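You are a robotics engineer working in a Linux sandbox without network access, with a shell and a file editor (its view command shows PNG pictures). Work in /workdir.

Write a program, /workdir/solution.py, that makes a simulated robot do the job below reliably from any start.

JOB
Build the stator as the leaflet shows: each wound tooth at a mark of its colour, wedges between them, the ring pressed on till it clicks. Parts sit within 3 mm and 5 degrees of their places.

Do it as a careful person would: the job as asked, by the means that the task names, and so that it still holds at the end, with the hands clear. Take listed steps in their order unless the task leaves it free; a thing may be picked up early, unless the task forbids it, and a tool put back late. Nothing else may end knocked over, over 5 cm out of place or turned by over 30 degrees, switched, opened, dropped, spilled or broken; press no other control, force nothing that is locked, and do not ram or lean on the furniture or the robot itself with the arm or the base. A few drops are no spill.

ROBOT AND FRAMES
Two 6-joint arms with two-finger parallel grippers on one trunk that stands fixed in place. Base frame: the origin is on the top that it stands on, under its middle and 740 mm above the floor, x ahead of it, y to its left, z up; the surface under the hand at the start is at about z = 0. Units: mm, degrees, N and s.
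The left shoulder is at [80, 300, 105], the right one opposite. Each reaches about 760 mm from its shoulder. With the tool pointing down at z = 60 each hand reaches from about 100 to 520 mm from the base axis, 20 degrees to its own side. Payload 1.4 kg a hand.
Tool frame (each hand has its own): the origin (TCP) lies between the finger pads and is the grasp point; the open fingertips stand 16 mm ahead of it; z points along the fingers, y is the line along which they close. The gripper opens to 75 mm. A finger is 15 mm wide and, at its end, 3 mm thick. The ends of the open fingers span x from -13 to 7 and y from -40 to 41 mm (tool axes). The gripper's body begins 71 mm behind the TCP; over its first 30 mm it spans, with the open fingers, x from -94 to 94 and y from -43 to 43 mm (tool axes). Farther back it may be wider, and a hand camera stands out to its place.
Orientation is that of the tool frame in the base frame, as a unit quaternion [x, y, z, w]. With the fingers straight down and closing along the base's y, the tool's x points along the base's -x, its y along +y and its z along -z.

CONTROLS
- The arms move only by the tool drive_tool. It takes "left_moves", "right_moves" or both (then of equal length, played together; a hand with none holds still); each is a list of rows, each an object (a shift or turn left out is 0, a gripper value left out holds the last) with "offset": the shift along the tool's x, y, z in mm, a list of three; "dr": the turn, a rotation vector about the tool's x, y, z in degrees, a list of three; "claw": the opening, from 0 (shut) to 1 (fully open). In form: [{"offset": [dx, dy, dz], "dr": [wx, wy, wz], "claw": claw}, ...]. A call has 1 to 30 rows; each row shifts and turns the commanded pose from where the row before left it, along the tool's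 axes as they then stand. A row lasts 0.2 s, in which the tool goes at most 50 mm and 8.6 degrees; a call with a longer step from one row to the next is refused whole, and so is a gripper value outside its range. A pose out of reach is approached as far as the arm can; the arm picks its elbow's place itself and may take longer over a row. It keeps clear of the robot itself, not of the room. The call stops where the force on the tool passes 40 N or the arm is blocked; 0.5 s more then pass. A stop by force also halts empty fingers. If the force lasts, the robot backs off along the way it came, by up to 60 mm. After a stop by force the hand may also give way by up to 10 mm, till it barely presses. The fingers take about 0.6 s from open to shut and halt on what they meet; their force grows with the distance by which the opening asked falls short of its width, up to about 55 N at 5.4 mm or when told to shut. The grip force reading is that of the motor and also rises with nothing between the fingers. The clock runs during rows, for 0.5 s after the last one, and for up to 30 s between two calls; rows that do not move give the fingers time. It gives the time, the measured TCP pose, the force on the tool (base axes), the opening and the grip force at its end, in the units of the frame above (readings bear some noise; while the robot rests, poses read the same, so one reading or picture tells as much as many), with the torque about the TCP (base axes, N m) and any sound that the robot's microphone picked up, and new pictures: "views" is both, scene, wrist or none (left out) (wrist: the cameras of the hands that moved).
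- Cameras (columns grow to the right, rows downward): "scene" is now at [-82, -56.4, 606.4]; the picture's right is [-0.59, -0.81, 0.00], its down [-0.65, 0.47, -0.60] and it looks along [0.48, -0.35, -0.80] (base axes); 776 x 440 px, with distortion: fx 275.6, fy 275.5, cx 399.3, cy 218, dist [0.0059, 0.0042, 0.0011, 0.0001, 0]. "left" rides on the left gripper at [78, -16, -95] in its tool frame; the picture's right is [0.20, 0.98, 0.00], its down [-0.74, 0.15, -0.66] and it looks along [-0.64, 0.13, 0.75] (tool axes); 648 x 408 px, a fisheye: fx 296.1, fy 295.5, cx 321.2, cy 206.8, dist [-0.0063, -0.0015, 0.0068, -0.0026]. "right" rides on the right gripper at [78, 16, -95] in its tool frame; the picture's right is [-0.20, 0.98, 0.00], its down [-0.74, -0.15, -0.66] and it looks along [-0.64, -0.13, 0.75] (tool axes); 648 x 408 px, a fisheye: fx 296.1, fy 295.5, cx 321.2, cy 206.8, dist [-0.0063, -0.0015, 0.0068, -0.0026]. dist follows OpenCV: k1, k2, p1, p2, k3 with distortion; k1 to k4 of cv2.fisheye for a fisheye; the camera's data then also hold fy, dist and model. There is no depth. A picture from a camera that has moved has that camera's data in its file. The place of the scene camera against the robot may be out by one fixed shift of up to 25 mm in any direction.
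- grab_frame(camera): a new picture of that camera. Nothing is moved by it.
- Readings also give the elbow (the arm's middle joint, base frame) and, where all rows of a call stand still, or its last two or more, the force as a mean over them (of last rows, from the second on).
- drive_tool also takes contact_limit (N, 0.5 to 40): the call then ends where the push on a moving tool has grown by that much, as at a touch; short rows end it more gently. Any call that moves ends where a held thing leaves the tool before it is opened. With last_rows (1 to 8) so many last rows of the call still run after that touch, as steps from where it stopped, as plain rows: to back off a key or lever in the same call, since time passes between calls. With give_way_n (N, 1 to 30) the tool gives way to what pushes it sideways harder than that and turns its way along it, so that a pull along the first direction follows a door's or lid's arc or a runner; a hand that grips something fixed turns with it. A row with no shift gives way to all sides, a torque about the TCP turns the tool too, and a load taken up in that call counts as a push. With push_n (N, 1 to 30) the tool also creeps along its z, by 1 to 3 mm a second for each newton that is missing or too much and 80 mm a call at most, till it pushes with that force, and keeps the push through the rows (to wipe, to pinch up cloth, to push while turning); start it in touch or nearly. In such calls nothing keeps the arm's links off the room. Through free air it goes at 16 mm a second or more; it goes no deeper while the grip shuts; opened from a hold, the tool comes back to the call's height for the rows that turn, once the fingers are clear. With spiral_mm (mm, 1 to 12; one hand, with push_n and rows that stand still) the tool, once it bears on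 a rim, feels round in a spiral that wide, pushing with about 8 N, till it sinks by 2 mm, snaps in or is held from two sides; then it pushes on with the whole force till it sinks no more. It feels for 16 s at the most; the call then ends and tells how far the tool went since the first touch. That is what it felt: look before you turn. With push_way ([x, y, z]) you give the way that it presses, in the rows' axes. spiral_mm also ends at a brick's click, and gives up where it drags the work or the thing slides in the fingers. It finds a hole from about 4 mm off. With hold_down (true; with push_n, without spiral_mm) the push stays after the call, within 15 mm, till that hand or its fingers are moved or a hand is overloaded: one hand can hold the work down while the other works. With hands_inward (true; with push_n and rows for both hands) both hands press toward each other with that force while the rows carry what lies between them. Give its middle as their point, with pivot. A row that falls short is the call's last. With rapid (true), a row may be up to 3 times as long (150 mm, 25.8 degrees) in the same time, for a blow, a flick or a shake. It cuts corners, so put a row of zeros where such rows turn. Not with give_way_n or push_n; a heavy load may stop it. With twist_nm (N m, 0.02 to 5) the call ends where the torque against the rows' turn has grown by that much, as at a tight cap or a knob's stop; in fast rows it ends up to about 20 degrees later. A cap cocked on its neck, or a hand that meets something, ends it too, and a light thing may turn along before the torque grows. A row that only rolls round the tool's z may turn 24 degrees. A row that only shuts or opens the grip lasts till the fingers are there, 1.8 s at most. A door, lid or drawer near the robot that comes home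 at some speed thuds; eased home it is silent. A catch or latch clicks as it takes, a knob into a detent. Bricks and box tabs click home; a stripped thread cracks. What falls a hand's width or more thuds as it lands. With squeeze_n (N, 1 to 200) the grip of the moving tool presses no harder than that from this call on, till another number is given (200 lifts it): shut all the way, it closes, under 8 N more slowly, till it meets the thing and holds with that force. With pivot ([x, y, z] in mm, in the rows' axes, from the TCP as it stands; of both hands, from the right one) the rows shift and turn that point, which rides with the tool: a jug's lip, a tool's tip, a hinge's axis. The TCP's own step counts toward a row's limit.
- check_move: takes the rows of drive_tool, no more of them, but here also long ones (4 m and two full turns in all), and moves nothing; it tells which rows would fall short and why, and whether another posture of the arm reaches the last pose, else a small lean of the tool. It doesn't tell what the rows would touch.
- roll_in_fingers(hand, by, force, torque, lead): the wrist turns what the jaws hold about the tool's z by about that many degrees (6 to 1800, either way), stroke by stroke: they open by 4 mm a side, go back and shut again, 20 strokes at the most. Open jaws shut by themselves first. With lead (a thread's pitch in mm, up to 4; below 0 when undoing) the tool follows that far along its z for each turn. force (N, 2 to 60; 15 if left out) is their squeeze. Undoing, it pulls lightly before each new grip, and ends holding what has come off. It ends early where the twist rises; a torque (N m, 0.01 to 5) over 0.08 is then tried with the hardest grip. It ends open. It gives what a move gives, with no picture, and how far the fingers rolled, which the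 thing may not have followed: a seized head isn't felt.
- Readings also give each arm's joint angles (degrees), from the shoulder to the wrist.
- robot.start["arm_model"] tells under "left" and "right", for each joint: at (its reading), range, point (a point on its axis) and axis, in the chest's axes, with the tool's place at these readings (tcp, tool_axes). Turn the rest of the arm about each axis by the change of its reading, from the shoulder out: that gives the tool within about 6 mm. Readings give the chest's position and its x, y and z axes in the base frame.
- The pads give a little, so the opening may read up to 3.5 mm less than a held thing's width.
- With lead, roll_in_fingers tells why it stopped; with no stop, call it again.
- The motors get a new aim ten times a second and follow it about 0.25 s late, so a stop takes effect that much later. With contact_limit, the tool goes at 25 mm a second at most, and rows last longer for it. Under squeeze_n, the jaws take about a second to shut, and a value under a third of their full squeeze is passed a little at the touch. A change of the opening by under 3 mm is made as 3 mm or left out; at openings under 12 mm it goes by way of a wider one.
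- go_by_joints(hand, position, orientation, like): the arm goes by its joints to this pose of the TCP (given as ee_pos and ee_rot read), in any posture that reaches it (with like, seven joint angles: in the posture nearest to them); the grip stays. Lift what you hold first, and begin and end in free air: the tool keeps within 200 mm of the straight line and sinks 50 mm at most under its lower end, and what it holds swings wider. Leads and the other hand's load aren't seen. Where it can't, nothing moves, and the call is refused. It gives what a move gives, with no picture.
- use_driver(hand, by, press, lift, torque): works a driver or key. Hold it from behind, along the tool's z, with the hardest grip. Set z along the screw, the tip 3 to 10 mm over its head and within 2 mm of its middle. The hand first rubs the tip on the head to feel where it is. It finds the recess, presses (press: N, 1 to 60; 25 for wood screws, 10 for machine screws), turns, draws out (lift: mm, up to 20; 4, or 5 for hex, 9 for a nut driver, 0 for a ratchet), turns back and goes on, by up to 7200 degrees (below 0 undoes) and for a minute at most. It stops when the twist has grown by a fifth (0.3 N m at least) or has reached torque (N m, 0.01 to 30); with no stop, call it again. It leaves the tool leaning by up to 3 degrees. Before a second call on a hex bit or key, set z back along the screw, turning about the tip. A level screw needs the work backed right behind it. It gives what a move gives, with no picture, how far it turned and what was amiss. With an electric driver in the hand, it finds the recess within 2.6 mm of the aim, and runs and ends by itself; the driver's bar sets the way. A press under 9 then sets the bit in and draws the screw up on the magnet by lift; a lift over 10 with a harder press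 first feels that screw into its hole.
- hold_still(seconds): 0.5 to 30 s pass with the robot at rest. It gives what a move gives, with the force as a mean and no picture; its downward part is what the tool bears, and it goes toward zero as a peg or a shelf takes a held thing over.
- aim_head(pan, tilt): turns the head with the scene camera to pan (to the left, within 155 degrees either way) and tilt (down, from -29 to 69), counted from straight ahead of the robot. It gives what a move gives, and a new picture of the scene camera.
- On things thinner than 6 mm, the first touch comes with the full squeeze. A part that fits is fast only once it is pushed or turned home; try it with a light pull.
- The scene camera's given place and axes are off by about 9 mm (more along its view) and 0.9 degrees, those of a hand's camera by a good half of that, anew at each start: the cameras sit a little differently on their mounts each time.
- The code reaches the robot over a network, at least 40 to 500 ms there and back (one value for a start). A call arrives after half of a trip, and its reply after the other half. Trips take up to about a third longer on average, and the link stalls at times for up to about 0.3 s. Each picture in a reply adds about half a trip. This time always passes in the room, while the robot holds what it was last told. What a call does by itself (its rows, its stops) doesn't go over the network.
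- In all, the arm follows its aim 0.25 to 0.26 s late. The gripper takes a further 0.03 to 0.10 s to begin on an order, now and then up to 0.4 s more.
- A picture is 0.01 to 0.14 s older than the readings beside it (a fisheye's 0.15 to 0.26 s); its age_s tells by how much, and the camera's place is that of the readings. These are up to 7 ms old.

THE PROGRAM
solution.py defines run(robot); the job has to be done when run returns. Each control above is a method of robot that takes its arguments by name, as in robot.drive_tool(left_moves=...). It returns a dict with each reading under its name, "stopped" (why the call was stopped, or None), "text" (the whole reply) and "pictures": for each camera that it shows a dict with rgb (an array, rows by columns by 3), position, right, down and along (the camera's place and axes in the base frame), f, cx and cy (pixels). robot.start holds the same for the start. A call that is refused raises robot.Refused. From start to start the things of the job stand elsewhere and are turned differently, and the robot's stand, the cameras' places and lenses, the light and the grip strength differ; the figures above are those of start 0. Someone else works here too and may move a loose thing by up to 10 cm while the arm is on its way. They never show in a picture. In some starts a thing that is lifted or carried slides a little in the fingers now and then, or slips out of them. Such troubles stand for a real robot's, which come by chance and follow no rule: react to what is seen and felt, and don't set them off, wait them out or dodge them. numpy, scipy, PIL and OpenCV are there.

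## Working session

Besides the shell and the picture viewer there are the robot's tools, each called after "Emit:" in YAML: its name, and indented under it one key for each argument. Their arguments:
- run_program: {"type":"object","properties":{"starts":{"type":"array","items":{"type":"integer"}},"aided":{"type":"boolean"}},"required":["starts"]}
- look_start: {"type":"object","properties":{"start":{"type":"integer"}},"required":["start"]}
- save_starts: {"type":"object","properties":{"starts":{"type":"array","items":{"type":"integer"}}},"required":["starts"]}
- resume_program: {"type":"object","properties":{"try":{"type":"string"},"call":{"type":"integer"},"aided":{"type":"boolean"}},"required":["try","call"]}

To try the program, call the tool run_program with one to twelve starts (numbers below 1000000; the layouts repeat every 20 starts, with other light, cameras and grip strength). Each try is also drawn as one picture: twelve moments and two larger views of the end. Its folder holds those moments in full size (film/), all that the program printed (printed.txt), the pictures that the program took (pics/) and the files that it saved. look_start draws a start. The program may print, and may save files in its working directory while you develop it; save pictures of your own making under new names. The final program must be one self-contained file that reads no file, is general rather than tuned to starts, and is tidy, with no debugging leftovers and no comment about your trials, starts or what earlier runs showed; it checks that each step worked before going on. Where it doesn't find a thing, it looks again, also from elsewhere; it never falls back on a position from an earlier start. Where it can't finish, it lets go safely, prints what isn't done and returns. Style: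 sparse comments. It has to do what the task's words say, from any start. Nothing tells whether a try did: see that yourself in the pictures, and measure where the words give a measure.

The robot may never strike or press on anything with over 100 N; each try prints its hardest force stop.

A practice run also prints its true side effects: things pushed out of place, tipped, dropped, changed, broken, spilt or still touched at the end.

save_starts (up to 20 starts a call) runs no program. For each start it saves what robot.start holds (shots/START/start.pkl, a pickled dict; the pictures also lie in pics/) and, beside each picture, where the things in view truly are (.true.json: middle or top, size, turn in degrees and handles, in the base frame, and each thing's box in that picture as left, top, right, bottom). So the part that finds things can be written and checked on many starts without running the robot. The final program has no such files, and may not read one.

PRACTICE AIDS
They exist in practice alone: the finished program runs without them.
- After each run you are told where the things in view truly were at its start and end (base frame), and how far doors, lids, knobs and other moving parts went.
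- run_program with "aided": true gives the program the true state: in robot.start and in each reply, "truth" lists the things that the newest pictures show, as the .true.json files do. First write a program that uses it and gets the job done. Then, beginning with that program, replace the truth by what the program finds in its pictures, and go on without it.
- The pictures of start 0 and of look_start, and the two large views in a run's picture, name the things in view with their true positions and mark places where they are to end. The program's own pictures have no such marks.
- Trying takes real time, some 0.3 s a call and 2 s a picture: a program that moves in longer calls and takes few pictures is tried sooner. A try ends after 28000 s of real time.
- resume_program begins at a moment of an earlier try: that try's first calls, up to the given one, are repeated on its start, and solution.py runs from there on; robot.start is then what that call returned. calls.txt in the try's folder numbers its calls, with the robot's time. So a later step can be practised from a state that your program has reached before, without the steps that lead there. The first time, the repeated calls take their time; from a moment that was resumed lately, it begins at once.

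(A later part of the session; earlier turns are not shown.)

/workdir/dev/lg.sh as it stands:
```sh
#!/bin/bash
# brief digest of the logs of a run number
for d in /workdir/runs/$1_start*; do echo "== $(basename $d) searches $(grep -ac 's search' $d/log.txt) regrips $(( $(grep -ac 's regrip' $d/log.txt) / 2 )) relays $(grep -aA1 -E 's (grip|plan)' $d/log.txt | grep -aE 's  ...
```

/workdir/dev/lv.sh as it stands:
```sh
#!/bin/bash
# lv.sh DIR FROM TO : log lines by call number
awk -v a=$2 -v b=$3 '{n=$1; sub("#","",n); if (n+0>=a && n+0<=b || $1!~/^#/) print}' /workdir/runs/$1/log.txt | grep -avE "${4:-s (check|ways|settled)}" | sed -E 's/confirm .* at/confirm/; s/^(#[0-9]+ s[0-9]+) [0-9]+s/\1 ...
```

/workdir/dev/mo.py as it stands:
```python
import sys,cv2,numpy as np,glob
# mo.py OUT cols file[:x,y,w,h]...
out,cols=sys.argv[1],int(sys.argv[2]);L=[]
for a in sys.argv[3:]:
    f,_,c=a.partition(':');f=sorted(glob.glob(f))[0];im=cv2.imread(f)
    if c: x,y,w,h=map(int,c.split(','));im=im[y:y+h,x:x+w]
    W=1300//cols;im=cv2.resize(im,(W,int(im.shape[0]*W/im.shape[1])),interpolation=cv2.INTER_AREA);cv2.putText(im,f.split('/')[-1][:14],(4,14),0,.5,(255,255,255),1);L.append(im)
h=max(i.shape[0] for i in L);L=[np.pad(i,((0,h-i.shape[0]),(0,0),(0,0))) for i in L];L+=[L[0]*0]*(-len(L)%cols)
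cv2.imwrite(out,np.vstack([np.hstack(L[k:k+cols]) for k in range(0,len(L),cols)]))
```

Emit:
run_program:
  starts: [114,115,106,119,117,101,104,105,118,113]
  aided: true

```text
start 114: the program ran to its end; ended at 816 s after 561 calls; force stops 0; side effects: none; picture: runs/043_start114/film.png
truly, at the start (base frame, mm): red wound tooth middle [397.0, 10.0, 34.0], turned 67.0 degrees; yellow wound tooth middle [53.0, -94.0, 34.0], turned 49.0 degrees; blue wound tooth middle [297.0, 82.0, 34.0], turned 38.0 degrees; red wound tooth middle [222.0, -188.0, 34.0], turned 93.0 degrees; yellow wound tooth middle [186.0, -30.0, 34.0], turned 26.0 degrees; blue wound tooth middle [192.0, 95.0, 34.0], turned 69.0 degrees; red wound tooth middle [312.0, -116.0, 34.0], turned -169.0 degrees; yellow wound tooth middle [243.0, 37.0, 34.0], turned 1.0 degrees; blue wound tooth middle [259.0, -57.0, 34.0], turned 64.0 degrees; cream spacer wedge middle [354.0, -360.0, 45.0], turned -18.0 degrees; cream spacer wedge middle [404.0, -375.0, 45.0], turned -18.0 degrees; cream spacer wedge middle [453.0, -391.0, 45.0], turned -18.0 degrees; cream spacer wedge middle [366.0, -322.0, 45.0], turned -18.0 degrees; cream spacer wedge middle [416.0, -337.0, 45.0], turned -18.0 degrees; cream spacer wedge middle [465.0, -353.0, 45.0], turned -18.0 degrees; cream spacer wedge middle [378.0, -284.0, 45.0], turned -18.0 degrees
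truly, at the end (base frame, mm): red wound tooth middle [491.0, -160.0, 42.0], turned -15.0 degrees; yellow wound tooth middle [387.0, -111.0, 42.0], turned 145.0 degrees; blue wound tooth middle [377.0, -150.0, 42.0], turned -175.0 degrees; red wound tooth middle [420.0, -89.0, 42.0], turned 104.0 degrees; yellow wound tooth middle [488.0, -120.0, 42.0], turned 25.0 degrees; blue wound tooth middle [468.0, -194.0, 42.0], turned -55.0 degrees; red wound tooth middle [394.0, -186.0, 42.0], turned -135.0 degrees; yellow wound tooth middle [430.0, -204.0, 42.0], turned -94.0 degrees; blue wound tooth middle [460.0, -92.0, 42.0], turned 65.0 degrees; cream spacer wedge middle [383.0, -169.0, 47.0], turned -155.0 degrees; cream spacer wedge middle [402.0, -99.0, 47.0], turned 124.0 degrees; cream spacer wedge middle [476.0, -104.0, 47.0], turned 45.0 degrees; cream spacer wedge middle [378.0, -130.0, 47.0], turned 166.0 degrees; cream spacer wedge middle [450.0, -201.0, 47.0], turned -75.0 degrees; cream spacer wedge middle [441.0, -86.0, 47.0], turned 85.0 degrees; cream spacer wedge middle [411.0, -196.0, 47.0], turned -115.0 degrees

start 115: the program ran to its end; ended at 693 s after 535 calls; force stops 0; side effects: none; picture: runs/043_start115/film.png
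truly, at the start (base frame, mm): red wound tooth middle [415.0, 327.0, 34.0], turned 1.0 degrees; yellow wound tooth middle [335.0, 545.0, 34.0], turned -161.0 degrees; blue wound tooth middle [407.0, 383.0, 34.0], turned -7.0 degrees; red wound tooth middle [274.0, 420.0, 34.0], turned 17.0 degrees; yellow wound tooth middle [350.0, 482.0, 34.0], turned -11.0 degrees; blue wound tooth middle [414.0, 464.0, 34.0], turned 3.0 degrees; red wound tooth middle [266.0, 350.0, 34.0], turned 44.0 degrees; yellow wound tooth middle [336.0, 410.0, 34.0], turned 3.0 degrees; blue wound tooth middle [253.0, 220.0, 34.0], turned -20.0 degrees; cream spacer wedge middle [192.0, -61.0, 45.0], turned -109.0 degrees; cream spacer wedge middle [175.0, -110.0, 45.0], turned -109.0 degrees; cream spacer wedge middle [158.0, -160.0, 45.0], turned -109.0 degrees; cream spacer wedge middle [230.0, -74.0, 45.0], turned -109.0 degrees; cream spacer wedge middle [213.0, -123.0, 45.0], turned -109.0 degrees; cream spacer wedge middle [196.0, -173.0, 45.0], turned -109.0 degrees; cream spacer wedge middle [268.0, -87.0, 45.0], turned -109.0 degrees
truly, at the end (base frame, mm): red wound tooth middle [384.0, 89.0, 42.0], turned -60.0 degrees; yellow wound tooth middle [345.0, 198.0, 42.0], turned 99.0 degrees; blue wound tooth middle [410.0, 161.0, 42.0], turned 19.0 degrees; red wound tooth middle [384.0, 191.0, 42.0], turned 60.0 degrees; yellow wound tooth middle [410.0, 119.0, 42.0], turned -19.0 degrees; blue wound tooth middle [345.0, 82.0, 42.0], turned -101.0 degrees; red wound tooth middle [296.0, 141.0, 42.0], turned -180.0 degrees; yellow wound tooth middle [311.0, 103.0, 42.0], turned -140.0 degrees; blue wound tooth middle [310.0, 177.0, 42.0], turned 140.0 degrees; cream spacer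 wedge middle [300.0, 160.0, 47.0], turned 160.0 degrees; cream spacer wedge middle [399.0, 103.0, 47.0], turned -40.0 degrees; cream spacer wedge middle [326.0, 189.0, 47.0], turned 120.0 degrees; cream spacer wedge middle [302.0, 121.0, 47.0], turned -160.0 degrees; cream spacer wedge middle [365.0, 83.0, 47.0], turned -80.0 degrees; cream spacer wedge middle [327.0, 91.0, 47.0], turned -121.0 degrees; cream spacer wedge middle [365.0, 196.0, 47.0], turned 80.0 degrees

start 106: the program ran to its end; ended at 683 s after 564 calls; force stops 0; side effects: none; picture: runs/043_start106/film.png
truly, at the start (base frame, mm): red wound tooth middle [460.0, 77.0, 34.0], turned 168.0 degrees; yellow wound tooth middle [248.0, 325.0, 34.0], turned -16.0 degrees; blue wound tooth middle [432.0, 192.0, 34.0], turned -5.0 degrees; red wound tooth middle [232.0, 241.0, 34.0], turned -46.0 degrees; yellow wound tooth middle [349.0, 305.0, 34.0], turned 17.0 degrees; blue wound tooth middle [437.0, 267.0, 34.0], turned -26.0 degrees; red wound tooth middle [251.0, 84.0, 34.0], turned -28.0 degrees; yellow wound tooth middle [306.0, 240.0, 34.0], turned -153.0 degrees; blue wound tooth middle [393.0, 98.0, 34.0], turned -35.0 degrees; cream spacer wedge middle [151.0, -180.0, 45.0], turned -78.0 degrees; cream spacer wedge middle [162.0, -231.0, 45.0], turned -78.0 degrees; cream spacer wedge middle [173.0, -282.0, 45.0], turned -78.0 degrees; cream spacer wedge middle [191.0, -172.0, 45.0], turned -78.0 degrees; cream spacer wedge middle [201.0, -223.0, 45.0], turned -78.0 degrees; cream spacer wedge middle [212.0, -274.0, 45.0], turned -78.0 degrees; cream spacer wedge middle [230.0, -164.0, 45.0], turned -78.0 degrees
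truly, at the end (base frame, mm): red wound tooth middle [385.0, -9.0, 42.0], turned 60.0 degrees; yellow wound tooth middle [410.0, -81.0, 42.0], turned -20.0 degrees; blue wound tooth middle [345.0, -118.0, 42.0], turned -101.0 degrees; red wound tooth middle [297.0, -60.0, 42.0], turned 180.0 degrees; yellow wound tooth middle [344.0, -2.0, 42.0], turned 98.0 degrees; blue wound tooth middle [310.0, -22.0, 42.0], turned 140.0 degrees; red wound tooth middle [385.0, -111.0, 42.0], turned -60.0 degrees; yellow wound tooth middle [310.0, -98.0, 42.0], turned -140.0 degrees; blue wound tooth middle [410.0, -39.0, 42.0], turned 20.0 degrees; cream spacer wedge middle [365.0, -3.0, 47.0], turned 79.0 degrees; cream spacer wedge middle [399.0, -97.0, 47.0], turned -40.0 degrees; cream spacer wedge middle [302.0, -41.0, 47.0], turned 160.0 degrees; cream spacer wedge middle [399.0, -23.0, 47.0], turned 40.0 degrees; cream spacer wedge middle [325.0, -9.0, 47.0], turned 118.0 degrees; cream spacer wedge middle [366.0, -117.0, 47.0], turned -81.0 degrees; cream spacer wedge middle [327.0, -108.0, 47.0], turned -120.0 degrees

start 119: the program ran to its end; ended at 127 s after 97 calls; force stops 0; side effects: none; picture: runs/043_start119/film.png
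truly, at the start (base frame, mm): red wound tooth middle [311.0, 64.0, 34.0], turned 14.0 degrees; yellow wound tooth middle [167.0, 198.0, 34.0], turned 6.0 degrees; blue wound tooth middle [465.0, 227.0, 34.0], turned 38.0 degrees; red wound tooth middle [246.0, 216.0, 34.0], turned 15.0 degrees; yellow wound tooth middle [393.0, 218.0, 34.0], turned 2.0 degrees; blue wound tooth middle [439.0, 302.0, 34.0], turned 146.0 degrees; red wound tooth middle [133.0, 37.0, 34.0], turned -9.0 degrees; yellow wound tooth middle [426.0, 132.0, 34.0], turned -46.0 degrees; blue wound tooth middle [391.0, 66.0, 34.0], turned -15.0 degrees; cream spacer wedge middle [163.0, -181.0, 45.0], turned -74.0 degrees; cream spacer wedge middle [177.0, -231.0, 45.0], turned -74.0 degrees; cream spacer wedge middle [192.0, -280.0, 45.0], turned -74.0 degrees; cream spacer wedge middle [201.0, -169.0, 45.0], turned -74.0 degrees; cream spacer wedge middle [216.0, -219.0, 45.0], turned -74.0 degrees; cream spacer wedge middle [230.0, -269.0, 45.0], turned -74.0 degrees; cream spacer wedge middle [239.0, -158.0, 45.0], turned -74.0 degrees
truly, at the end (base frame, mm): red wound tooth middle [385.0, -9.0, 42.0], turned 61.0 degrees; yellow wound tooth middle [167.0, 198.0, 34.0], turned 6.0 degrees; blue wound tooth middle [465.0, 227.0, 34.0], turned 38.0 degrees; red wound tooth middle [246.0, 216.0, 34.0], turned 15.0 degrees; yellow wound tooth middle [393.0, 218.0, 34.0], turned 2.0 degrees; blue wound tooth middle [439.0, 302.0, 34.0], turned 146.0 degrees; red wound tooth middle [385.0, -110.0, 42.0], turned -63.0 degrees; yellow wound tooth middle [426.0, 132.0, 34.0], turned -46.0 degrees; blue wound tooth middle [391.0, 66.0, 34.0], turned -15.0 degrees; cream spacer wedge middle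 [163.0, -181.0, 45.0], turned -74.0 degrees; cream spacer wedge middle [177.0, -231.0, 45.0], turned -74.0 degrees; cream spacer wedge middle [192.0, -280.0, 45.0], turned -74.0 degrees; cream spacer wedge middle [201.0, -169.0, 45.0], turned -74.0 degrees; cream spacer wedge middle [216.0, -219.0, 45.0], turned -74.0 degrees; cream spacer wedge middle [230.0, -269.0, 45.0], turned -74.0 degrees; cream spacer wedge middle [239.0, -158.0, 45.0], turned -74.0 degrees
Not done: 1 x red tooth to set, 3 x yellow tooth to set, 3 x blue tooth to set, 9 x wedge to set, 1 x ring to set, the ring to press home; a pose is out of reach.
Not done: a pose is out of reach.

start 117: the program ran to its end; ended at 778 s after 606 calls; force stops 0; side effects: none; picture: runs/043_start117/film.png
truly, at the start (base frame, mm): red wound tooth middle [431.0, 224.0, 34.0], turned 3.0 degrees; blue wound tooth middle [431.0, 299.0, 34.0], turned 80.0 degrees; red wound tooth middle [193.0, 282.0, 34.0], turned -33.0 degrees; yellow wound tooth middle [260.0, 360.0, 34.0], turned -3.0 degrees; blue wound tooth middle [429.0, 408.0, 34.0], turned 7.0 degrees; red wound tooth middle [214.0, 152.0, 34.0], turned -75.0 degrees; yellow wound tooth middle [267.0, 285.0, 34.0], turned -24.0 degrees; blue wound tooth middle [342.0, 192.0, 34.0], turned -27.0 degrees; cream spacer wedge middle [94.0, -71.0, 45.0], turned -64.0 degrees; cream spacer wedge middle [117.0, -118.0, 45.0], turned -64.0 degrees; cream spacer wedge middle [140.0, -164.0, 45.0], turned -64.0 degrees; cream spacer wedge middle [129.0, -53.0, 45.0], turned -64.0 degrees; cream spacer wedge middle [153.0, -100.0, 45.0], turned -64.0 degrees; cream spacer wedge middle [176.0, -146.0, 45.0], turned -64.0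 degrees; cream spacer wedge middle [165.0, -35.0, 45.0], turned -64.0 degrees; cream spacer wedge middle [188.0, -82.0, 45.0], turned -64.0 degrees
truly, at the end (base frame, mm): red wound tooth middle [384.0, 91.0, 42.0], turned 60.0 degrees; yellow wound tooth middle [410.0, 20.0, 42.0], turned -21.0 degrees; blue wound tooth middle [410.0, 61.0, 42.0], turned 19.0 degrees; red wound tooth middle [297.0, 40.0, 42.0], turned 180.0 degrees; yellow wound tooth middle [345.0, 97.0, 42.0], turned 102.0 degrees; blue wound tooth middle [345.0, -17.0, 42.0], turned -100.0 degrees; red wound tooth middle [384.0, -11.0, 42.0], turned -60.0 degrees; yellow wound tooth middle [310.0, 2.0, 42.0], turned -140.0 degrees; blue wound tooth middle [310.0, 78.0, 42.0], turned 140.0 degrees; cream spacer wedge middle [327.0, 89.0, 47.0], turned 122.0 degrees; cream spacer wedge middle [366.0, 98.0, 47.0], turned 81.0 degrees; cream spacer wedge middle [365.0, -17.0, 47.0], turned -80.0 degrees; cream spacer wedge middle [302.0, 60.0, 47.0], turned 160.0 degrees; cream spacer wedge middle [400.0, 78.0, 47.0], turned 39.0 degrees; cream spacer wedge middle [400.0, 3.0, 47.0], turned -41.0 degrees; cream spacer wedge middle [302.0, 21.0, 47.0], turned -160.0 degrees

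start 101: the program ran to its end; ended at 723 s after 606 calls; force stops 0; side effects: none; picture: runs/043_start101/film.png
truly, at the start (base frame, mm): red wound tooth middle [414.0, 222.0, 34.0], turned 6.0 degrees; yellow wound tooth middle [170.0, 260.0, 34.0], turned -17.0 degrees; blue wound tooth middle [426.0, 302.0, 34.0], turned -77.0 degrees; red wound tooth middle [250.0, 330.0, 34.0], turned -7.0 degrees; yellow wound tooth middle [214.0, 399.0, 34.0], turned 91.0 degrees; blue wound tooth middle [304.0, 424.0, 34.0], turned 15.0 degrees; red wound tooth middle [225.0, 148.0, 34.0], turned -35.0 degrees; yellow wound tooth middle [331.0, 306.0, 34.0], turned 4.0 degrees; blue wound tooth middle [309.0, 246.0, 34.0], turned -16.0 degrees; cream spacer wedge middle [210.0, -119.0, 45.0], turned -84.0 degrees; cream spacer wedge middle [215.0, -171.0, 45.0], turned -84.0 degrees; cream spacer wedge middle [220.0, -223.0, 45.0], turned -84.0 degrees; cream spacer wedge middle [250.0, -115.0, 45.0], turned -84.0 degrees; cream spacer wedge middle [255.0, -167.0, 45.0], turned -84.0 degrees; cream spacer wedge middle [260.0, -219.0, 45.0], turned -84.0 degrees; cream spacer wedge middle [289.0, -111.0, 45.0], turned -84.0 degrees
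truly, at the end (base frame, mm): red wound tooth middle [384.0, -11.0, 42.0], turned -60.0 degrees; yellow wound tooth middle [410.0, 20.0, 42.0], turned -20.0 degrees; blue wound tooth middle [345.0, -18.0, 42.0], turned -101.0 degrees; red wound tooth middle [296.0, 41.0, 42.0], turned -179.0 degrees; yellow wound tooth middle [345.0, 98.0, 42.0], turned 100.0 degrees; blue wound tooth middle [310.0, 78.0, 42.0], turned 140.0 degrees; red wound tooth middle [384.0, 91.0, 42.0], turned 60.0 degrees; yellow wound tooth middle [310.0, 2.0, 42.0], turned -140.0 degrees; blue wound tooth middle [409.0, 60.0, 42.0], turned 19.0 degrees; cream spacer wedge middle [302.0, 60.0, 47.0], turned 160.0 degrees; cream spacer wedge middle [398.0, 77.0, 47.0], turned 40.0 degrees; cream spacer wedge middle [400.0, 3.0, 47.0], turned -40.0 degrees; cream spacer wedge middle [327.0, 89.0, 47.0], turned 120.0 degrees; cream spacer wedge middle [414.0, 41.0, 47.0], turned -1.0 degrees; cream spacer wedge middle [327.0, -10.0, 47.0], turned -121.0 degrees; cream spacer wedge middle [365.0, 97.0, 47.0], turned 80.0 degrees

start 104: the program ran to its end; ended at 779 s after 469 calls; force stops 0; side effects: none; picture: runs/043_start104/film.png
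truly, at the start (base frame, mm): red wound tooth middle [391.0, 170.0, 34.0], turned 7.0 degrees; yellow wound tooth middle [170.0, 321.0, 34.0], turned 15.0 degrees; blue wound tooth middle [395.0, 327.0, 34.0], turned -13.0 degrees; red wound tooth middle [272.0, 309.0, 34.0], turned -9.0 degrees; yellow wound tooth middle [272.0, 420.0, 34.0], turned -20.0 degrees; blue wound tooth middle [459.0, 367.0, 34.0], turned -114.0 degrees; red wound tooth middle [228.0, 215.0, 34.0], turned 174.0 degrees; yellow wound tooth middle [418.0, 231.0, 34.0], turned 9.0 degrees; blue wound tooth middle [317.0, 191.0, 34.0], turned -23.0 degrees; cream spacer wedge middle [185.0, -152.0, 45.0], turned -81.0 degrees; cream spacer wedge middle [193.0, -204.0, 45.0], turned -81.0 degrees; cream spacer wedge middle [201.0, -255.0, 45.0], turned -81.0 degrees; cream spacer wedge middle [224.0, -146.0, 45.0], turned -81.0 degrees; cream spacer wedge middle [232.0, -198.0, 45.0], turned -81.0 degrees; cream spacer wedge middle [240.0, -249.0, 45.0], turned -81.0 degrees; cream spacer wedge middle [264.0, -140.0, 45.0], turned -81.0 degrees
truly, at the end (base frame, mm): red wound tooth middle [384.0, -11.0, 42.0], turned -61.0 degrees; yellow wound tooth middle [249.0, 248.0, 19.0], turned -85.0 degrees; blue wound tooth middle [395.0, 327.0, 34.0], turned -13.0 degrees; red wound tooth middle [297.0, 40.0, 42.0], turned 178.0 degrees; yellow wound tooth middle [310.0, 3.0, 42.0], turned -137.0 degrees; blue wound tooth middle [459.0, 367.0, 34.0], turned -114.0 degrees; red wound tooth middle [384.0, 91.0, 42.0], turned 59.0 degrees; yellow wound tooth middle [346.0, 98.0, 42.0], turned 102.0 degrees; blue wound tooth middle [317.0, 191.0, 34.0], turned -23.0 degrees; cream spacer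 wedge middle [185.0, -152.0, 45.0], turned -81.0 degrees; cream spacer wedge middle [193.0, -204.0, 45.0], turned -81.0 degrees; cream spacer wedge middle [201.0, -255.0, 45.0], turned -81.0 degrees; cream spacer wedge middle [224.0, -146.0, 45.0], turned -81.0 degrees; cream spacer wedge middle [232.0, -198.0, 45.0], turned -81.0 degrees; cream spacer wedge middle [240.0, -249.0, 45.0], turned -81.0 degrees; cream spacer wedge middle [264.0, -140.0, 45.0], turned -81.0 degrees
Not done: 1 x yellow tooth to set, 3 x blue tooth to set, 9 x wedge to set, 1 x ring to set, the ring to press home; the yellow tooth is not where it was.

start 105: the program ran to its end; ended at 745 s after 578 calls; force stops 0; side effects: none; picture: runs/043_start105/film.png
truly, at the start (base frame, mm): red wound tooth middle [410.0, -19.0, 34.0], turned 72.0 degrees; yellow wound tooth middle [91.0, 18.0, 34.0], turned 36.0 degrees; blue wound tooth middle [360.0, 28.0, 34.0], turned 14.0 degrees; red wound tooth middle [125.0, -112.0, 34.0], turned 68.0 degrees; yellow wound tooth middle [179.0, 55.0, 34.0], turned 34.0 degrees; blue wound tooth middle [177.0, 134.0, 34.0], turned 46.0 degrees; red wound tooth middle [231.0, -108.0, 34.0], turned 64.0 degrees; yellow wound tooth middle [250.0, 31.0, 34.0], turned -136.0 degrees; blue wound tooth middle [303.0, -177.0, 34.0], turned 56.0 degrees; cream spacer wedge middle [364.0, -463.0, 45.0], turned -11.0 degrees; cream spacer wedge middle [415.0, -473.0, 45.0], turned -11.0 degrees; cream spacer wedge middle [466.0, -483.0, 45.0], turned -11.0 degrees; cream spacer wedge middle [372.0, -424.0, 45.0], turned -11.0 degrees; cream spacer wedge middle [423.0, -434.0, 45.0], turned -11.0 degrees; cream spacer wedge middle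 [474.0, -444.0, 45.0], turned -11.0 degrees; cream spacer wedge middle [380.0, -384.0, 45.0], turned -11.0 degrees
truly, at the end (base frame, mm): red wound tooth middle [419.0, -88.0, 42.0], turned 104.0 degrees; yellow wound tooth middle [488.0, -120.0, 42.0], turned 25.0 degrees; blue wound tooth middle [376.0, -150.0, 42.0], turned -174.0 degrees; red wound tooth middle [492.0, -160.0, 42.0], turned -14.0 degrees; yellow wound tooth middle [430.0, -203.0, 42.0], turned -95.0 degrees; blue wound tooth middle [468.0, -194.0, 42.0], turned -55.0 degrees; red wound tooth middle [393.0, -186.0, 42.0], turned -135.0 degrees; yellow wound tooth middle [387.0, -111.0, 42.0], turned 145.0 degrees; blue wound tooth middle [460.0, -92.0, 42.0], turned 65.0 degrees; cream spacer wedge middle [379.0, -130.0, 47.0], turned 165.0 degrees; cream spacer wedge middle [493.0, -140.0, 47.0], turned 5.0 degrees; cream spacer wedge middle [450.0, -201.0, 47.0], turned -75.0 degrees; cream spacer wedge middle [383.0, -169.0, 47.0], turned -154.0 degrees; cream spacer wedge middle [440.0, -86.0, 47.0], turned 84.0 degrees; cream spacer wedge middle [474.0, -105.0, 47.0], turned 45.0 degrees; cream spacer wedge middle [411.0, -196.0, 47.0], turned -115.0 degrees

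start 118: the program ran to its end; ended at 1035 s after 554 calls; force stops 0; side effects: none; picture: runs/043_start118/film.png
truly, at the start (base frame, mm): red wound tooth middle [391.0, 89.0, 34.0], turned 73.0 degrees; yellow wound tooth middle [126.0, -103.0, 34.0], turned 73.0 degrees; blue wound tooth middle [344.0, 11.0, 34.0], turned 33.0 degrees; red wound tooth middle [162.0, -42.0, 34.0], turned 72.0 degrees; yellow wound tooth middle [130.0, 24.0, 34.0], turned 35.0 degrees; blue wound tooth middle [151.0, 105.0, 34.0], turned 141.0 degrees; red wound tooth middle [235.0, -123.0, 34.0], turned 42.0 degrees; yellow wound tooth middle [209.0, 12.0, 34.0], turned 65.0 degrees; blue wound tooth middle [280.0, -16.0, 34.0], turned 49.0 degrees; cream spacer wedge middle [347.0, -355.0, 45.0], turned -73.0 degrees; cream spacer wedge middle [363.0, -404.0, 45.0], turned -73.0 degrees; cream spacer wedge middle [378.0, -454.0, 45.0], turned -73.0 degrees; cream spacer wedge middle [386.0, -343.0, 45.0], turned -73.0 degrees; cream spacer wedge middle [401.0, -392.0, 45.0], turned -73.0 degrees; cream spacer wedge middle [417.0, -442.0, 45.0], turned -73.0 degrees; cream spacer wedge middle [424.0, -331.0, 45.0], turned -73.0 degrees
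truly, at the end (base frame, mm): red wound tooth middle [491.0, -160.0, 42.0], turned -15.0 degrees; yellow wound tooth middle [431.0, -203.0, 42.0], turned -98.0 degrees; blue wound tooth middle [406.0, 60.0, 17.0], turned 168.0 degrees; red wound tooth middle [420.0, -88.0, 42.0], turned 107.0 degrees; yellow wound tooth middle [487.0, -120.0, 42.0], turned 23.0 degrees; blue wound tooth middle [376.0, -149.0, 42.0], turned -173.0 degrees; red wound tooth middle [394.0, -187.0, 42.0], turned -135.0 degrees; yellow wound tooth middle [387.0, -111.0, 42.0], turned 147.0 degrees; blue wound tooth middle [469.0, -193.0, 42.0], turned -57.0 degrees; cream spacer wedge middle [347.0, -355.0, 45.0], turned -73.0 degrees; cream spacer wedge middle [363.0, -404.0, 45.0], turned -73.0 degrees; cream spacer wedge middle [378.0, -454.0, 45.0], turned -73.0 degrees; cream spacer wedge middle [386.0, -343.0, 45.0], turned -73.0 degrees; cream spacer wedge middle [401.0, -392.0, 45.0], turned -73.0 degrees; cream spacer wedge middle [417.0, -442.0, 45.0], turned -73.0 degrees; cream spacer wedge middle [424.0, -331.0, 45.0], turned -73.0 degrees
Not done: 1 x blue tooth to set, 9 x wedge to set, 1 x ring to set, the ring to press home; the blue tooth is not where it was.

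start 113: the program ran to its end; ended at 716 s after 549 calls; force stops 0; side effects: none; picture: runs/043_start113/film.png
truly, at the start (base frame, mm): red wound tooth middle [422.0, 185.0, 34.0], turned 1.0 degrees; yellow wound tooth middle [171.0, 310.0, 34.0], turned -21.0 degrees; blue wound tooth middle [421.0, 299.0, 34.0], turned -5.0 degrees; red wound tooth middle [246.0, 335.0, 34.0], turned 6.0 degrees; yellow wound tooth middle [341.0, 367.0, 34.0], turned -3.0 degrees; blue wound tooth middle [430.0, 401.0, 34.0], turned -5.0 degrees; red wound tooth middle [265.0, 241.0, 34.0], turned 145.0 degrees; yellow wound tooth middle [196.0, 218.0, 34.0], turned -16.0 degrees; blue wound tooth middle [365.0, 197.0, 34.0], turned 91.0 degrees; cream spacer wedge middle [187.0, -12.0, 45.0], turned -129.0 degrees; cream spacer wedge middle [154.0, -52.0, 45.0], turned -129.0 degrees; cream spacer wedge middle [121.0, -92.0, 45.0], turned -129.0 degrees; cream spacer wedge middle [218.0, -37.0, 45.0], turned -129.0 degrees; cream spacer wedge middle [185.0, -77.0, 45.0], turned -129.0 degrees; cream spacer wedge middle [152.0, -118.0, 45.0], turned -129.0 degrees; cream spacer wedge middle [249.0, -62.0, 45.0], turned -129.0 degrees
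truly, at the end (base frame, mm): red wound tooth middle [384.0, -11.0, 42.0], turned -60.0 degrees; yellow wound tooth middle [310.0, 2.0, 42.0], turned -140.0 degrees; blue wound tooth middle [410.0, 60.0, 42.0], turned 19.0 degrees; red wound tooth middle [384.0, 90.0, 42.0], turned 60.0 degrees; yellow wound tooth middle [345.0, 98.0, 42.0], turned 100.0 degrees; blue wound tooth middle [345.0, -17.0, 42.0], turned -100.0 degrees; red wound tooth middle [296.0, 41.0, 42.0], turned -179.0 degrees; yellow wound tooth middle [410.0, 19.0, 42.0], turned -19.0 degrees; blue wound tooth middle [310.0, 78.0, 42.0], turned 140.0 degrees; cream spacer wedge middle [301.0, 21.0, 47.0], turned -162.0 degrees; cream spacer wedge middle [413.0, 41.0, 47.0], turned 1.0 degrees; cream spacer wedge middle [327.0, 90.0, 47.0], turned 119.0 degrees; cream spacer wedge middle [326.0, -10.0, 47.0], turned -120.0 degrees; cream spacer wedge middle [400.0, 2.0, 47.0], turned -39.0 degrees; cream spacer wedge middle [301.0, 60.0, 47.0], turned 160.0 degrees; cream spacer wedge middle [399.0, 77.0, 47.0], turned 40.0 degrees
```

```bash
cd /workdir && dev/lg.sh 043 170 9
```

```text
== 043_start101 searches 0 regrips 1 relays 0 press 8
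   #27 right hand out of reach, approached as far as the arm can: row 3 (row 3: joint 4 at its end (1 is at the shoulder); short by 3.0 mm and 4.0 degrees)
   #366 right hand out of reach, approached as far as the arm can: row 1 (row 1: joint 4 at its end (1 is at the shoulder); short by 5.0 mm and 2.0 degrees)
   #373 right hand out of reach, approached as far as the arm can: row 2 (row 2: joint 4 at its end (1 is at the shoulder); short by 9.0 mm and 1.0 degrees)
   #417 right hand out of reach, approached as far as the arm can: row 1 (row 1: joint 4 at its end (1 is at the shoulder); short by 8.0 mm and 1.0 degrees)
#606 s94 end filled [3, 3, 3, 9, 1] clicked True t 723  tooth min [-1.0 -0.8 0.0 -0.9 0.0] max [0.1 0.5 0.0 1.1 0.0] wedge min [-1.2 -0.6 0.0 -0.9 0.0] max [1.8 1.1 0.0 0
== 043_start104 searches 80 regrips 0 relays 0 
   #241 stopped in row 9 (left hand): the held thing left the tool; the commanded pose is now the measured one
#242 s23 trouble the yellow tooth has slipped out @[219.5 341.8 149.0]
#249 s26 trouble the yellow tooth is not where it was @[232.2 330.7 101.3]
#256 s29 trouble the yellow tooth is not where it was @[235.3 328.2 99.8]
#298 s48 trouble the yellow tooth is not where it was @[234.7 334.2 99.8]
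#340 s67 trouble the yellow tooth is not where it was @[235.1 330.6 101.9]
#382 s86 trouble the yellow tooth is not where it was @[233.4 333.4 103.3]
#424 s105 trouble the yellow tooth is not where it was @[232.3 335.1 100.5]
#466 s124 trouble the yellow tooth is not where it was @[233.5 331.1 102.1]
== 043_start105 searches 1 regrips 2 relays 1 press 8
   #204 heard: thud | stopped in row 4 (right hand): the held thing left the tool; the commanded pose is now the measured one
#205 s33 trouble the blue tooth has slipped out @[266.2 53.9 160.0]
   #254 right hand out of reach, approached as far as the arm can: row 1 (row 1: the arm can't take that pose from this posture; short by 0.0 mm and 3.0 degrees)
   #273 the right tool went since the first touch: [0.3, 0.2, -0.2]
   #290 the right tool went since the first touch: [0.4, -0.6, 0.1]
#578 s97 end filled [3, 3, 3, 9, 1] clicked True t 744  tooth min [-0.5 -0.8 0.0 -0.9 0.0] max [0.5 0.7 0.0 1.1 180.0] wedge min [-1.5 -0.1 0.0 -0.9 0.0] max [1.7 0.6 0.0
== 043_start106 searches 0 regrips 2 relays 0 press 8
#509 s79 trouble the ring was not gripped @[496.6 -239.0 20.8]
#564 s87 end filled [3, 3, 3, 9, 1] clicked True t 683  tooth min [-0.7 -1.1 0.0 -2.1 0.0] max [0.3 0.9 0.0 -0.1 0.0] wedge min [-1.8 -0.4 0.0 -2.1 0.0] max [1.8 0.7 0.0 
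== 043_start113 searches 0 regrips 2 relays 0 press 8
   #186 the left tool went since the first touch: [0.1, -0.4, 0.2]
#549 s90 end filled [3, 3, 3, 9, 1] clicked True t 716  tooth min [-1.0 -0.7 0.0 -0.7 0.0] max [0.2 0.5 0.0 1.3 0.0] wedge min [-0.3 -0.6 0.0 -1.7 0.0] max [1.6 1.3 0.0 1
== 043_start114 searches 0 regrips 3 relays 0 press 12
#561 s89 end filled [3, 3, 3, 9, 1] clicked True t 816  tooth min [-0.9 -0.9 0.0 -0.9 0.0] max [0.3 0.5 0.0 1.1 0.0] wedge min [-1.1 -0.7 0.0 -0.9 0.0] max [2.0 0.7 0.0 1
== 043_start115 searches 0 regrips 3 relays 0 press 8
   #277 left hand out of reach, approached as far as the arm can: row 4 (row 4: joint 4 at its end (1 is at the shoulder); short by 6.0 mm and 0.0 degrees)
   #513 the right tool went since the first touch: [0.4, 0.0, -0.1]
#535 s98 end filled [3, 3, 3, 9, 1] clicked True t 693  tooth min [-1.2 -1.0 0.0 -1.0 0.0] max [0.2 0.9 0.0 1.0 0.0] wedge min [-1.1 -0.1 0.0 -1.0 0.0] max [1.1 0.7 0.0 0
== 043_start117 searches 0 regrips 1 relays 0 press 8
   #132 left hand out of reach, approached as far as the arm can: row 3 (row 3: joint 4 at its end (1 is at the shoulder); short by 0.0 mm and 0.0 degrees) | the left too
   #245 the left tool went since the first touch: [0.8, 0.1, -0.1]
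   #256 the left tool went since the first touch: [0.0, -0.2, 0.2]
#552 s87 trouble the ring was not gripped @[545.1 -239.5 16.4]
#606 s96 end filled [3, 3, 3, 9, 1] clicked True t 777  tooth min [-1.0 -0.5 0.0 -1.1 0.0] max [0.2 0.7 0.0 1.9 0.0] wedge min [-1.1 -0.9 0.0 -1.1 0.0] max [1.5 0.4 0.0 1
== 043_start118 searches 96 regrips 0 relays 2 
   #118 the right tool went since the first touch: [0.4, -0.2, 0.4]
   #203 heard: thud | stopped in row 1 (right hand): the held thing left the tool; the commanded pose is now the measured one
#204 s30 trouble the blue tooth has slipped out @[334.1 15.9 156.4]
   #251 the left forearm leant on something, up to 19 N
#253 s41 trouble the blue tooth is not where it was @[454.6 135.6 170.2]
   #254 the left forearm leant on something, up to 20 N
   #256 the left forearm leant on something, up to 70 N | stopped in row 20 (left hand): the arm was blocked (forearm on something outside); the commanded pose is now the
   #257 the left forearm leant on something, up to 11 N
   #259 the left forearm leant on something, up to 16 N
== 043_start119 searches 0 regrips 0 relays 0 
#89 s12 trouble a pose is out of reach @[253.7 208.3 107.7]
#90 s13 trouble a pose is out of reach @[253.7 208.3 107.7]
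#91 s14 trouble a pose is out of reach @[253.7 208.3 107.7]
#92 s15 trouble a pose is out of reach @[253.7 208.3 107.7]
#93 s16 trouble a pose is out of reach @[253.7 208.3 107.7]
#94 s17 trouble a pose is out of reach @[253.7 208.3 107.7]
#95 s18 trouble a pose is out of reach @[253.7 208.3 107.7]
#96 s19 trouble a pose is out of reach @[253.7 208.3 107.7]
#97 s19 end filled [2, 0, 0, 0, 0] clicked False t 123 teeth in 2
```

```bash
cd /workdir && echo 119; dev/lv.sh 043_start119 78 90 "s (ways)" 170; echo 104;  dev/lv.sh 043_start104 236 260 "s (ways|check)" 170 | head -16; echo 118; dev/lv.sh 043_start118 198 262 "s (ways|check)" 200 | head -50
```

```text
119
#80 s9 settled 3 [0.4 0.6 0.6] [1.8 2.8 -1.1]
#81 s9 down depth 12.8 of 16.1 nose [1.0 0.3] rot [-0.1 -0.1 0.2] F [-0.3 0.3 -2.6]
#84 s10 confirm [-0.1 -0.2 -0.7 -0.1 0.4 1.6] TRUE r nan z 42.0 dyaw 1 tilt 0
#86 s10 check every row is in reach
#86 s10 plan red tooth [252.0 218.2] left w38 cost 8.5 roll 116 tilt 5 -> seat 120
#88 s11 inspect 0.56 [251.0 218.5 -2.7] yaw 15 tilt 0 moved 1
#89 s12 trouble a pose is out of reach @[253.7 208.3 107.7]
#90 s13 trouble a pose is out of reach @[253.7 208.3 107.7]
104
#236 s22 plan yellow tooth [157.8 321.9] left w38 cost 21.8 roll -51 tilt 25 -> seat -80
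#237 s22 settled 0 [-0.4 1.1 1.7] [1.0 -1.2 0.9]
#239 s22 settled 1 [0.8 -0.4 -0.4] [-2.0 1.3 -0.4]
#240 s22 grip w 38.4 off [-1.9 4.2 -1.3]
   #241 stopped in row 9 (left hand): the held thing left the tool; the commanded pose is now the measured one
#242 s23 trouble the yellow tooth has slipped out @[219.5 341.8 149.0]
#245 s24 survey rin[445.8 -235.2] yel[240.3 248.4]L blu[384.9 326.7] blu[447.8 367.5] blu[308.2 192.8] rack [227.0 -194.9]
#246 s24 plan yellow tooth [240.3 248.4] left w35 cost 6.0 roll 57 tilt 41 -> table [144.0 110.0] tilt 0
#248 s25 inspect 0.22 [239.4 213.1 15.9] yaw 78 tilt 87 moved 4
#249 s26 trouble the yellow tooth is not where it was @[232.2 330.7 101.3]
#252 s27 survey rin[445.8 -235.1] yel[240.4 248.4]L blu[384.9 326.6] blu[447.1 367.0] blu[308.2 192.8] rack [227.1 -194.8]
#253 s27 plan yellow tooth [240.4 248.4] left w35 cost 6.0 roll 57 tilt 41 -> table [144.0 110.0] tilt 0
#255 s28 inspect 0.23 [238.6 213.0 15.6] yaw 93 tilt 87 moved 5
#256 s29 trouble the yellow tooth is not where it was @[235.3 328.2 99.8]
#259 s30 survey rin[445.8 -235.3] yel[240.3 248.5]L blu[384.9 326.8] blu[447.8 367.6] blu[308.2 192.9] rack [226.9 -194.9]
118
#199 s29 settled 1 [0.1 0.3 -0.1] [3.1 3.4 1.1]
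#200 s29 settled 0 [0.3 0.8 0.0] [-3.0 -2.1 -0.4]
#201 s29 grip w 38.2 off [-0.4 -0.9 2.2]
   #203 heard: thud | stopped in row 1 (right hand): the held thing left the tool; the commanded pose is now the measured one
#204 s30 trouble the blue tooth has slipped out @[334.1 15.9 156.4]
#206 s31 survey rin[687.0 -142.6] blu[408.4 64.7]L blu[153.4 107.4] blu[282.7 -11.7] rack [405.5 -385.4]
#207 s31 plan blue tooth [153.4 107.4] right w38 cost 0.0 roll -26 tilt 0 -> seat 80
#209 s32 inspect 0.52 [149.0 112.8 1.2] yaw 142 tilt 1 moved 8
#210 s32 plan blue tooth [148.7 112.5] right w38 cost 0.0 roll -23 tilt 1 -> seat 80
#212 s32 settled 1 [0.2 0.6 -1.2] [-1.3 0.0 0.1]
#213 s32 settled 0 [0.9 0.1 -1.1] [0.9 4.6 1.2]
#214 s32 grip w 38.2 off [-0.2 -0.1 1.2]
#217 s33 sight 0.95 dhold [0.7 0.7 4.4 -0.1 -0.8 -0.4] H 0.91 dH [-1.9 -0.1 0.2]
#218 s33 settled 1 [-0.8 -0.3 0.2] [1.9 1.3 -0.6]
#219 s33 settled 0 [0.8 0.8 0.5] [1.5 2.6 -1.1]
#220 s34 sight 0.86 dhold [0.2 0.4 0.2 0.2 -0.1 0.1] H 0.92 dH [2.1 0.5 -0.7]
#222 s34 settled 2 [0.4 -0.0 -1.8] [-3.0 -3.0 -5.0]
#223 s34 down depth 14.1 of 14.7 nose [0.2 -1.1] rot [-0.3 -0.0 -0.0] F [2.1 1.7 -1.2]
#226 s35 confirm [-0.3 -0.9 -1.2 0.5 0.0 2.0] TRUE r nan z 42.0 dyaw 2 tilt 0
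#226 s35 plan blue tooth [282.7 -11.7] right w38 cost 0.0 roll 80 tilt 0 -> seat -160
#228 s36 inspect 0.55 [270.5 -4.8 -0.4] yaw 51 tilt 1 moved 14
#228 s36 plan blue tooth [271.3 -5.0] right w38 cost 0.0 roll 81 tilt 1 -> seat -160
#229 s36 settled 0 [1.2 0.6 -0.5] [1.6 3.0 0.4]
#230 s36 settled 0 [-0.3 0.0 0.6] [0.7 1.1 1.5]
#231 s36 grip w 38.0 off [-0.0 0.2 0.4]
#234 s37 sight 0.95 dhold [0.5 -4.3 1.4 -0.3 -0.1 -0.4] H 0.89 dH [-3.6 -3.1 -0.8]
#236 s37 settled 2 [0.4 -0.4 1.5] [1.6 -0.2 -2.0]
#239 s37 settled 2 [0.5 0.5 -1.6] [-6.9 -1.4 -4.3]
#240 s38 sight 0.93 dhold [0.0 -0.2 2.8 0.4 0.0 -0.1] H 0.82 dH [-1.9 -3.1 -0.5]
#245 s38 settled 5 [0.2 -0.6 -3.1] [4.3 1.4 -1.4]
#246 s38 down depth 11.9 of 15.4 nose [-0.9 -0.9] rot [-0.0 0.4 -0.3] F [-6.6 -2.1 -4.8]
#249 s39 confirm [-0.4 0.8 -0.4 -0.1 0.5 -2.3] TRUE r nan z 42.0 dyaw -3 tilt 0
#249 s39 plan blue tooth [396.2 72.4] left w38 cost 0.0 roll 92 tilt 41 -> table [225.0 -85.0] tilt 0
   #251 the left forearm leant on something, up to 19 N
#252 s40 inspect 0.16 [404.4 105.3 15.4] yaw 167 tilt 91 moved 1
#253 s41 trouble the blue tooth is not where it was @[454.6 135.6 170.2]
   #254 the left forearm leant on something, up to 20 N
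#255 s42 survey rin[686.8 -143.0] blu[407.6 64.8]L rack [404.2 -385.6]
#255 s42 plan blue tooth [407.6 64.8] left w38 cost 0.0 roll 90 tilt 40 -> table [198.0 -1.0] tilt 0
   #256 the left forearm leant on something, up to 70 N | stopped in row 20 (left hand): the arm was blocked (forearm on something outside); the commanded pose is now the measured one
   #257 the left forearm leant on something, up to 11 N
#258 s43 inspect 0.26 [404.7 106.4 12.5] yaw 168 tilt 91 moved 14
#258 s43 plan blue tooth [397.0 73.3] left w38 cost 0.0 roll 90 tilt 40 -> table [198.0 -1.0] tilt 0
   #259 the left forearm leant on something, up to 16 N
#260 s44 inspect 0.27 [406.0 108.3 10.7] yaw 168 tilt 91 moved 2
#260 s44 plan blue tooth [398.5 75.2] left w38 cost 0.0 roll 90 tilt 40 -> table [198.0 -1.0] tilt 0
   #261 left hand out of reach, approached as far as the arm can: row 1 (row 1: joint 4 at its end (1 is at the shoulder); short by 6.0 mm and 3.0 degrees) | the left forearm leant on something, up to
   #262 the left forearm leant on something, up to 25 N
```

```bash
cd /workdir && for s in 101 105 106 113 114 115 117; do d=runs/043_start$s; echo "=== $s"; n=$(grep -an "plan ring" $d/log.txt | head -1 | cut -d: -f1); tail -n +$n $d/log.txt | grep -aE "s (inspect|closer|table|grip|down|trouble|ring)|s plan" | sed -E 's/^(#[0-9]+ s[0-9]+) [0-9]+s/\1/; s/ state .*//' | cut -c1-110 | head -22; done
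```

```text
=== 101
#554 s85 plan ring [571.8 -161.1] right w16 cost 0.0 roll -82 tilt 0 -> seat 0
#556 s86 inspect 0.43 [566.1 -180.6 -0.2] yaw -18 tilt 0 moved 20
#556 s86 plan ring [566.1 -180.6] right w16 cost 0.0 roll -99 tilt 0 -> seat 0
#558 s87 inspect 0.47 [566.2 -178.9 -0.6] yaw 4 tilt 0 moved 2
#558 s87 plan ring [566.2 -178.9] right w16 cost 0.0 roll 51 tilt 0 -> seat 0
#560 s88 inspect 0.51 [567.3 -171.4 -0.8] yaw 3 tilt 0 moved 7
#560 s88 plan ring [567.3 -171.4] right w16 cost 0.0 roll 49 tilt 0 -> seat 0
#562 s89 closer 0.56 [-2.1 0.1 -0.8 0.1 0.2 6.5]
#566 s89 table -2.80 [-2.4 0.7 5.7]
#570 s89 grip w 15.8 off [8.3 1.4 2.6]
#585 s92 down depth 3.4 of 3.2 nose [0.0 -1.2] rot [0.2 -0.3 -0.4] F [-1.2 0.2 0.8]
#590 s93 ring 0.89 0.94 at [-0.2 -0.2 -1.2 -0.3 0.3 -0.0] dH [0.9 -0.8 -0.8]
#595 s94 ring 0.97 0.73 at [0.9 -0.5 -0.1 0.0 0.0 0.0] dH [-0.8 1.0 -2.8]
=== 105
#537 s90 plan ring [719.7 -271.5] right w16 cost 20.9 roll -109 tilt 18 -> seat 0
#539 s91 inspect 0.39 [711.0 -291.0 -0.9] yaw 4 tilt 0 moved 21
#539 s91 plan ring [711.1 -291.0] right w16 cost 16.1 roll -104 tilt 15 -> seat 0
#541 s92 closer 0.68 [3.3 2.9 0.8 -0.3 -0.3 0.7]
#544 s92 table -1.18 [-5.0 -1.1 4.4]
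#546 s92 grip w 14.5 off [1.4 2.9 -2.8]
#557 s95 down depth 4.0 of 6.2 nose [0.3 -0.3] rot [-0.2 -0.2 0.1] F [3.1 0.6 -0.2]
#562 s96 ring 0.84 0.76 at [-1.0 -0.4 -1.7 0.1 -0.4 0.0] dH [2.8 2.0 -2.9]
#567 s97 ring 0.99 0.68 at [0.6 -0.9 0.2 0.2 -0.3 -0.0] dH [1.1 -0.6 -0.6]
=== 106
#498 s76 plan ring [573.9 -266.2] right w16 cost 0.0 roll 59 tilt 0 -> seat 0
#501 s77 inspect 0.49 [574.3 -261.7 -0.8] yaw 2 tilt 0 moved 5
#501 s77 plan ring [574.3 -261.7] right w16 cost 0.0 roll 60 tilt 0 -> seat 0
#503 s78 closer 0.02 [-12.9 -4.2 0.0 -0.0 0.0 -3.0]
#505 s78 table -1.72 [0.7 -0.9 6.0]
#507 s78 grip w 0.0 off [0.2 -0.6 2.3]
#509 s79 trouble the ring was not gripped @[496.6 -239.0 20.8]
#512 s80 plan ring [522.9 -279.8] right w16 cost 0.0 roll 18 tilt 0 -> seat 0
#514 s81 inspect 0.59 [528.3 -276.5 -0.7] yaw -1 tilt 0 moved 6
#514 s81 plan ring [528.4 -276.5] right w16 cost 0.0 roll 17 tilt 0 -> seat 0
#516 s82 closer 0.68 [-1.1 -3.0 -0.8 0.0 -0.1 1.3]
#520 s82 table -2.00 [-2.1 0.2 6.7]
#524 s82 grip w 14.5 off [5.2 -3.0 0.0]
#542 s85 down depth 4.5 of 5.7 nose [1.3 0.3] rot [0.0 -0.6 -0.1] F [0.2 1.4 -0.6]
#547 s86 ring 0.62 0.73 at [-0.6 -1.0 -1.0 0.5 -0.3 0.0] dH [2.1 0.9 -3.5]
#553 s87 ring 0.91 0.69 at [0.8 -0.3 0.4 0.1 0.1 -0.0] dH [1.3 0.0 -0.5]
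=== 113
#503 s82 plan ring [441.4 -208.8] right w16 cost 0.0 roll 76 tilt 0 -> seat 0
#506 s83 inspect 0.31 [440.2 -213.2 -0.3] yaw 8 tilt 0 moved 5
#506 s83 plan ring [440.2 -213.1] right w16 cost 0.0 roll 83 tilt 0 -> seat 0
#508 s84 closer 0.30 [-0.1 1.9 -0.8 -0.1 -0.3 -9.2]
#510 s84 table -2.26 [2.7 1.1 9.0]
#513 s84 grip w 15.2 off [-1.2 -0.5 0.3]
#527 s88 down depth 4.2 of 6.9 nose [1.2 -0.5] rot [-0.2 -0.4 0.2] F [1.0 1.4 0.0]
#532 s89 ring 0.97 0.71 at [-0.5 -1.2 -0.3 0.1 0.4 -0.0] dH [2.0 -0.4 -1.0]
#537 s90 ring 0.43 0.71 at [-0.0 -1.2 -1.9 0.6 -1.0 -0.0] dH [-1.9 -0.5 -0.3]
=== 114
#517 s81 plan ring [727.4 -253.3] right w16 cost 21.2 roll -107 tilt 18 -> seat 0
#519 s82 inspect 0.52 [728.9 -267.8 0.0] yaw -0 tilt 0 moved 15
#519 s82 plan ring [728.9 -267.8] right w16 cost 21.5 roll -108 tilt 18 -> seat 0
#521 s83 closer 0.72 [0.1 0.3 -0.0 -0.1 -0.1 0.9]
#524 s83 table -0.44 [1.7 0.3 8.4]
#526 s83 grip w 15.8 off [1.6 2.7 -2.0]
#537 s87 down depth 7.0 of 5.6 nose [-1.6 -1.0] rot [0.2 -0.2 -0.3] F [1.7 -0.5 1.1]
#543 s88 ring 0.58 0.83 at [-0.4 0.0 -0.2 -0.3 -0.1 -0.0] dH [1.4 0.6 -0.3]
#549 s89 ring 0.79 0.74 at [0.6 -0.6 0.7 0.3 -0.2 0.0] dH [1.3 -0.8 -0.1]
=== 115
#476 s86 plan ring [532.9 -61.7] right w16 cost 0.0 roll -88 tilt 0 -> seat 0
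#479 s87 inspect 0.24 [523.8 -60.7 -0.1] yaw 17 tilt 0 moved 9
#479 s87 plan ring [528.5 -62.9] right w16 cost 0.0 roll -85 tilt 0 -> seat 0
#481 s88 inspect 0.26 [525.7 -64.1 -0.2] yaw 32 tilt 0 moved 3
#481 s88 plan ring [525.7 -64.1] right w16 cost 0.0 roll -101 tilt 0 -> seat 0
#483 s89 inspect 0.23 [524.5 -59.9 -0.2] yaw 15 tilt 0 moved 4
#483 s89 plan ring [524.5 -59.6] right w16 cost 0.0 roll -79 tilt 0 -> seat 0
#485 s90 inspect 0.20 [522.7 -63.2 -0.1] yaw 4 tilt 0 moved 4
#485 s90 plan ring [521.1 -63.5] right w16 cost 0.0 roll -89 tilt 0 -> seat 0
#487 s91 closer 0.27 [-3.8 4.4 -0.1 0.0 0.0 -6.2]
#490 s91 table -5.86 [0.7 0.2 5.8]
#493 s91 grip w 15.9 off [-0.4 0.7 5.9]
#512 s96 down depth 1.8 of 1.2 nose [1.2 0.3] rot [0.2 -0.3 -0.1] F [-2.7 -2.7 -0.4]
#513 s96 down depth 3.8 of 1.2 nose [1.5 1.6] rot [2.0 -2.0 -0.1] F [-0.4 -2.0 8.4]
#519 s97 ring 0.92 0.79 at [-0.1 -0.5 -0.9 -0.0 0.1 -0.0] dH [0.6 0.7 -3.4]
#523 s98 ring 0.87 0.68 at [0.6 -0.5 0.3 0.4 -0.1 -0.0] dH [-1.4 -2.0 -1.8]
=== 117
#538 s83 plan ring [456.0 -230.4] right w16 cost 0.0 roll -92 tilt 0 -> seat 0
#541 s84 inspect 0.47 [462.4 -235.1 -0.8] yaw -0 tilt 0 moved 8
#541 s84 plan ring [462.4 -235.1] right w16 cost 0.0 roll -92 tilt 0 -> seat 0
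#543 s85 inspect 0.46 [462.7 -236.8 -0.6] yaw -2 tilt 0 moved 2
#543 s85 plan ring [462.7 -236.8] right w16 cost 0.0 roll -94 tilt 0 -> seat 0
#545 s86 closer 0.02 [-15.8 1.2 0.0 -0.0 0.0 -1.6]
#547 s86 table -3.18 [1.2 0.1 8.6]
#550 s86 grip w 0.0 off [-1.8 1.1 4.9]
#552 s87 trouble the ring was not gripped @[545.1 -239.5 16.4]
#555 s88 plan ring [380.2 -224.8] right w16 cost 0.0 roll 78 tilt 0 -> seat 0
#557 s89 inspect 0.35 [384.1 -227.7 -0.6] yaw -0 tilt 0 moved 5
#557 s89 plan ring [384.1 -227.7] right w16 cost 0.0 roll 75 tilt 0 -> seat 0
#559 s90 inspect 0.34 [385.3 -229.9 -0.3] yaw 5 tilt 0 moved 3
#559 s90 plan ring [385.3 -229.9] right w16 cost 0.0 roll 79 tilt 0 -> seat 0
#561 s91 closer 0.37 [-1.6 1.8 -0.8 -0.2 -0.3 0.1]
#564 s91 table -2.16 [0.3 1.6 8.2]
#566 s91 grip w 15.2 off [0.4 0.5 2.9]
#583 s94 down depth 3.9 of 2.1 nose [0.3 1.2] rot [-0.1 -0.2 0.0] F [5.0 2.7 2.0]
#589 s95 ring 0.85 0.86 at [-0.2 -0.9 -1.5 0.1 0.2 0.0] dH [1.7 -0.2 -1.4]
#594 s96 ring 0.98 0.71 at [0.8 -0.3 0.3 0.2 0.0 -0.0] dH [0.1 0.8 -0.7]
```

```bash
cd /workdir && python dev/mo.py a.png 2 runs/043_start104/s024_* runs/043_start104/s025_* runs/043_start118/s031_* runs/043_start118/s040_* runs/043_start115/s087_* runs/043_start115/s091_*
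```

```text
(no output)
```

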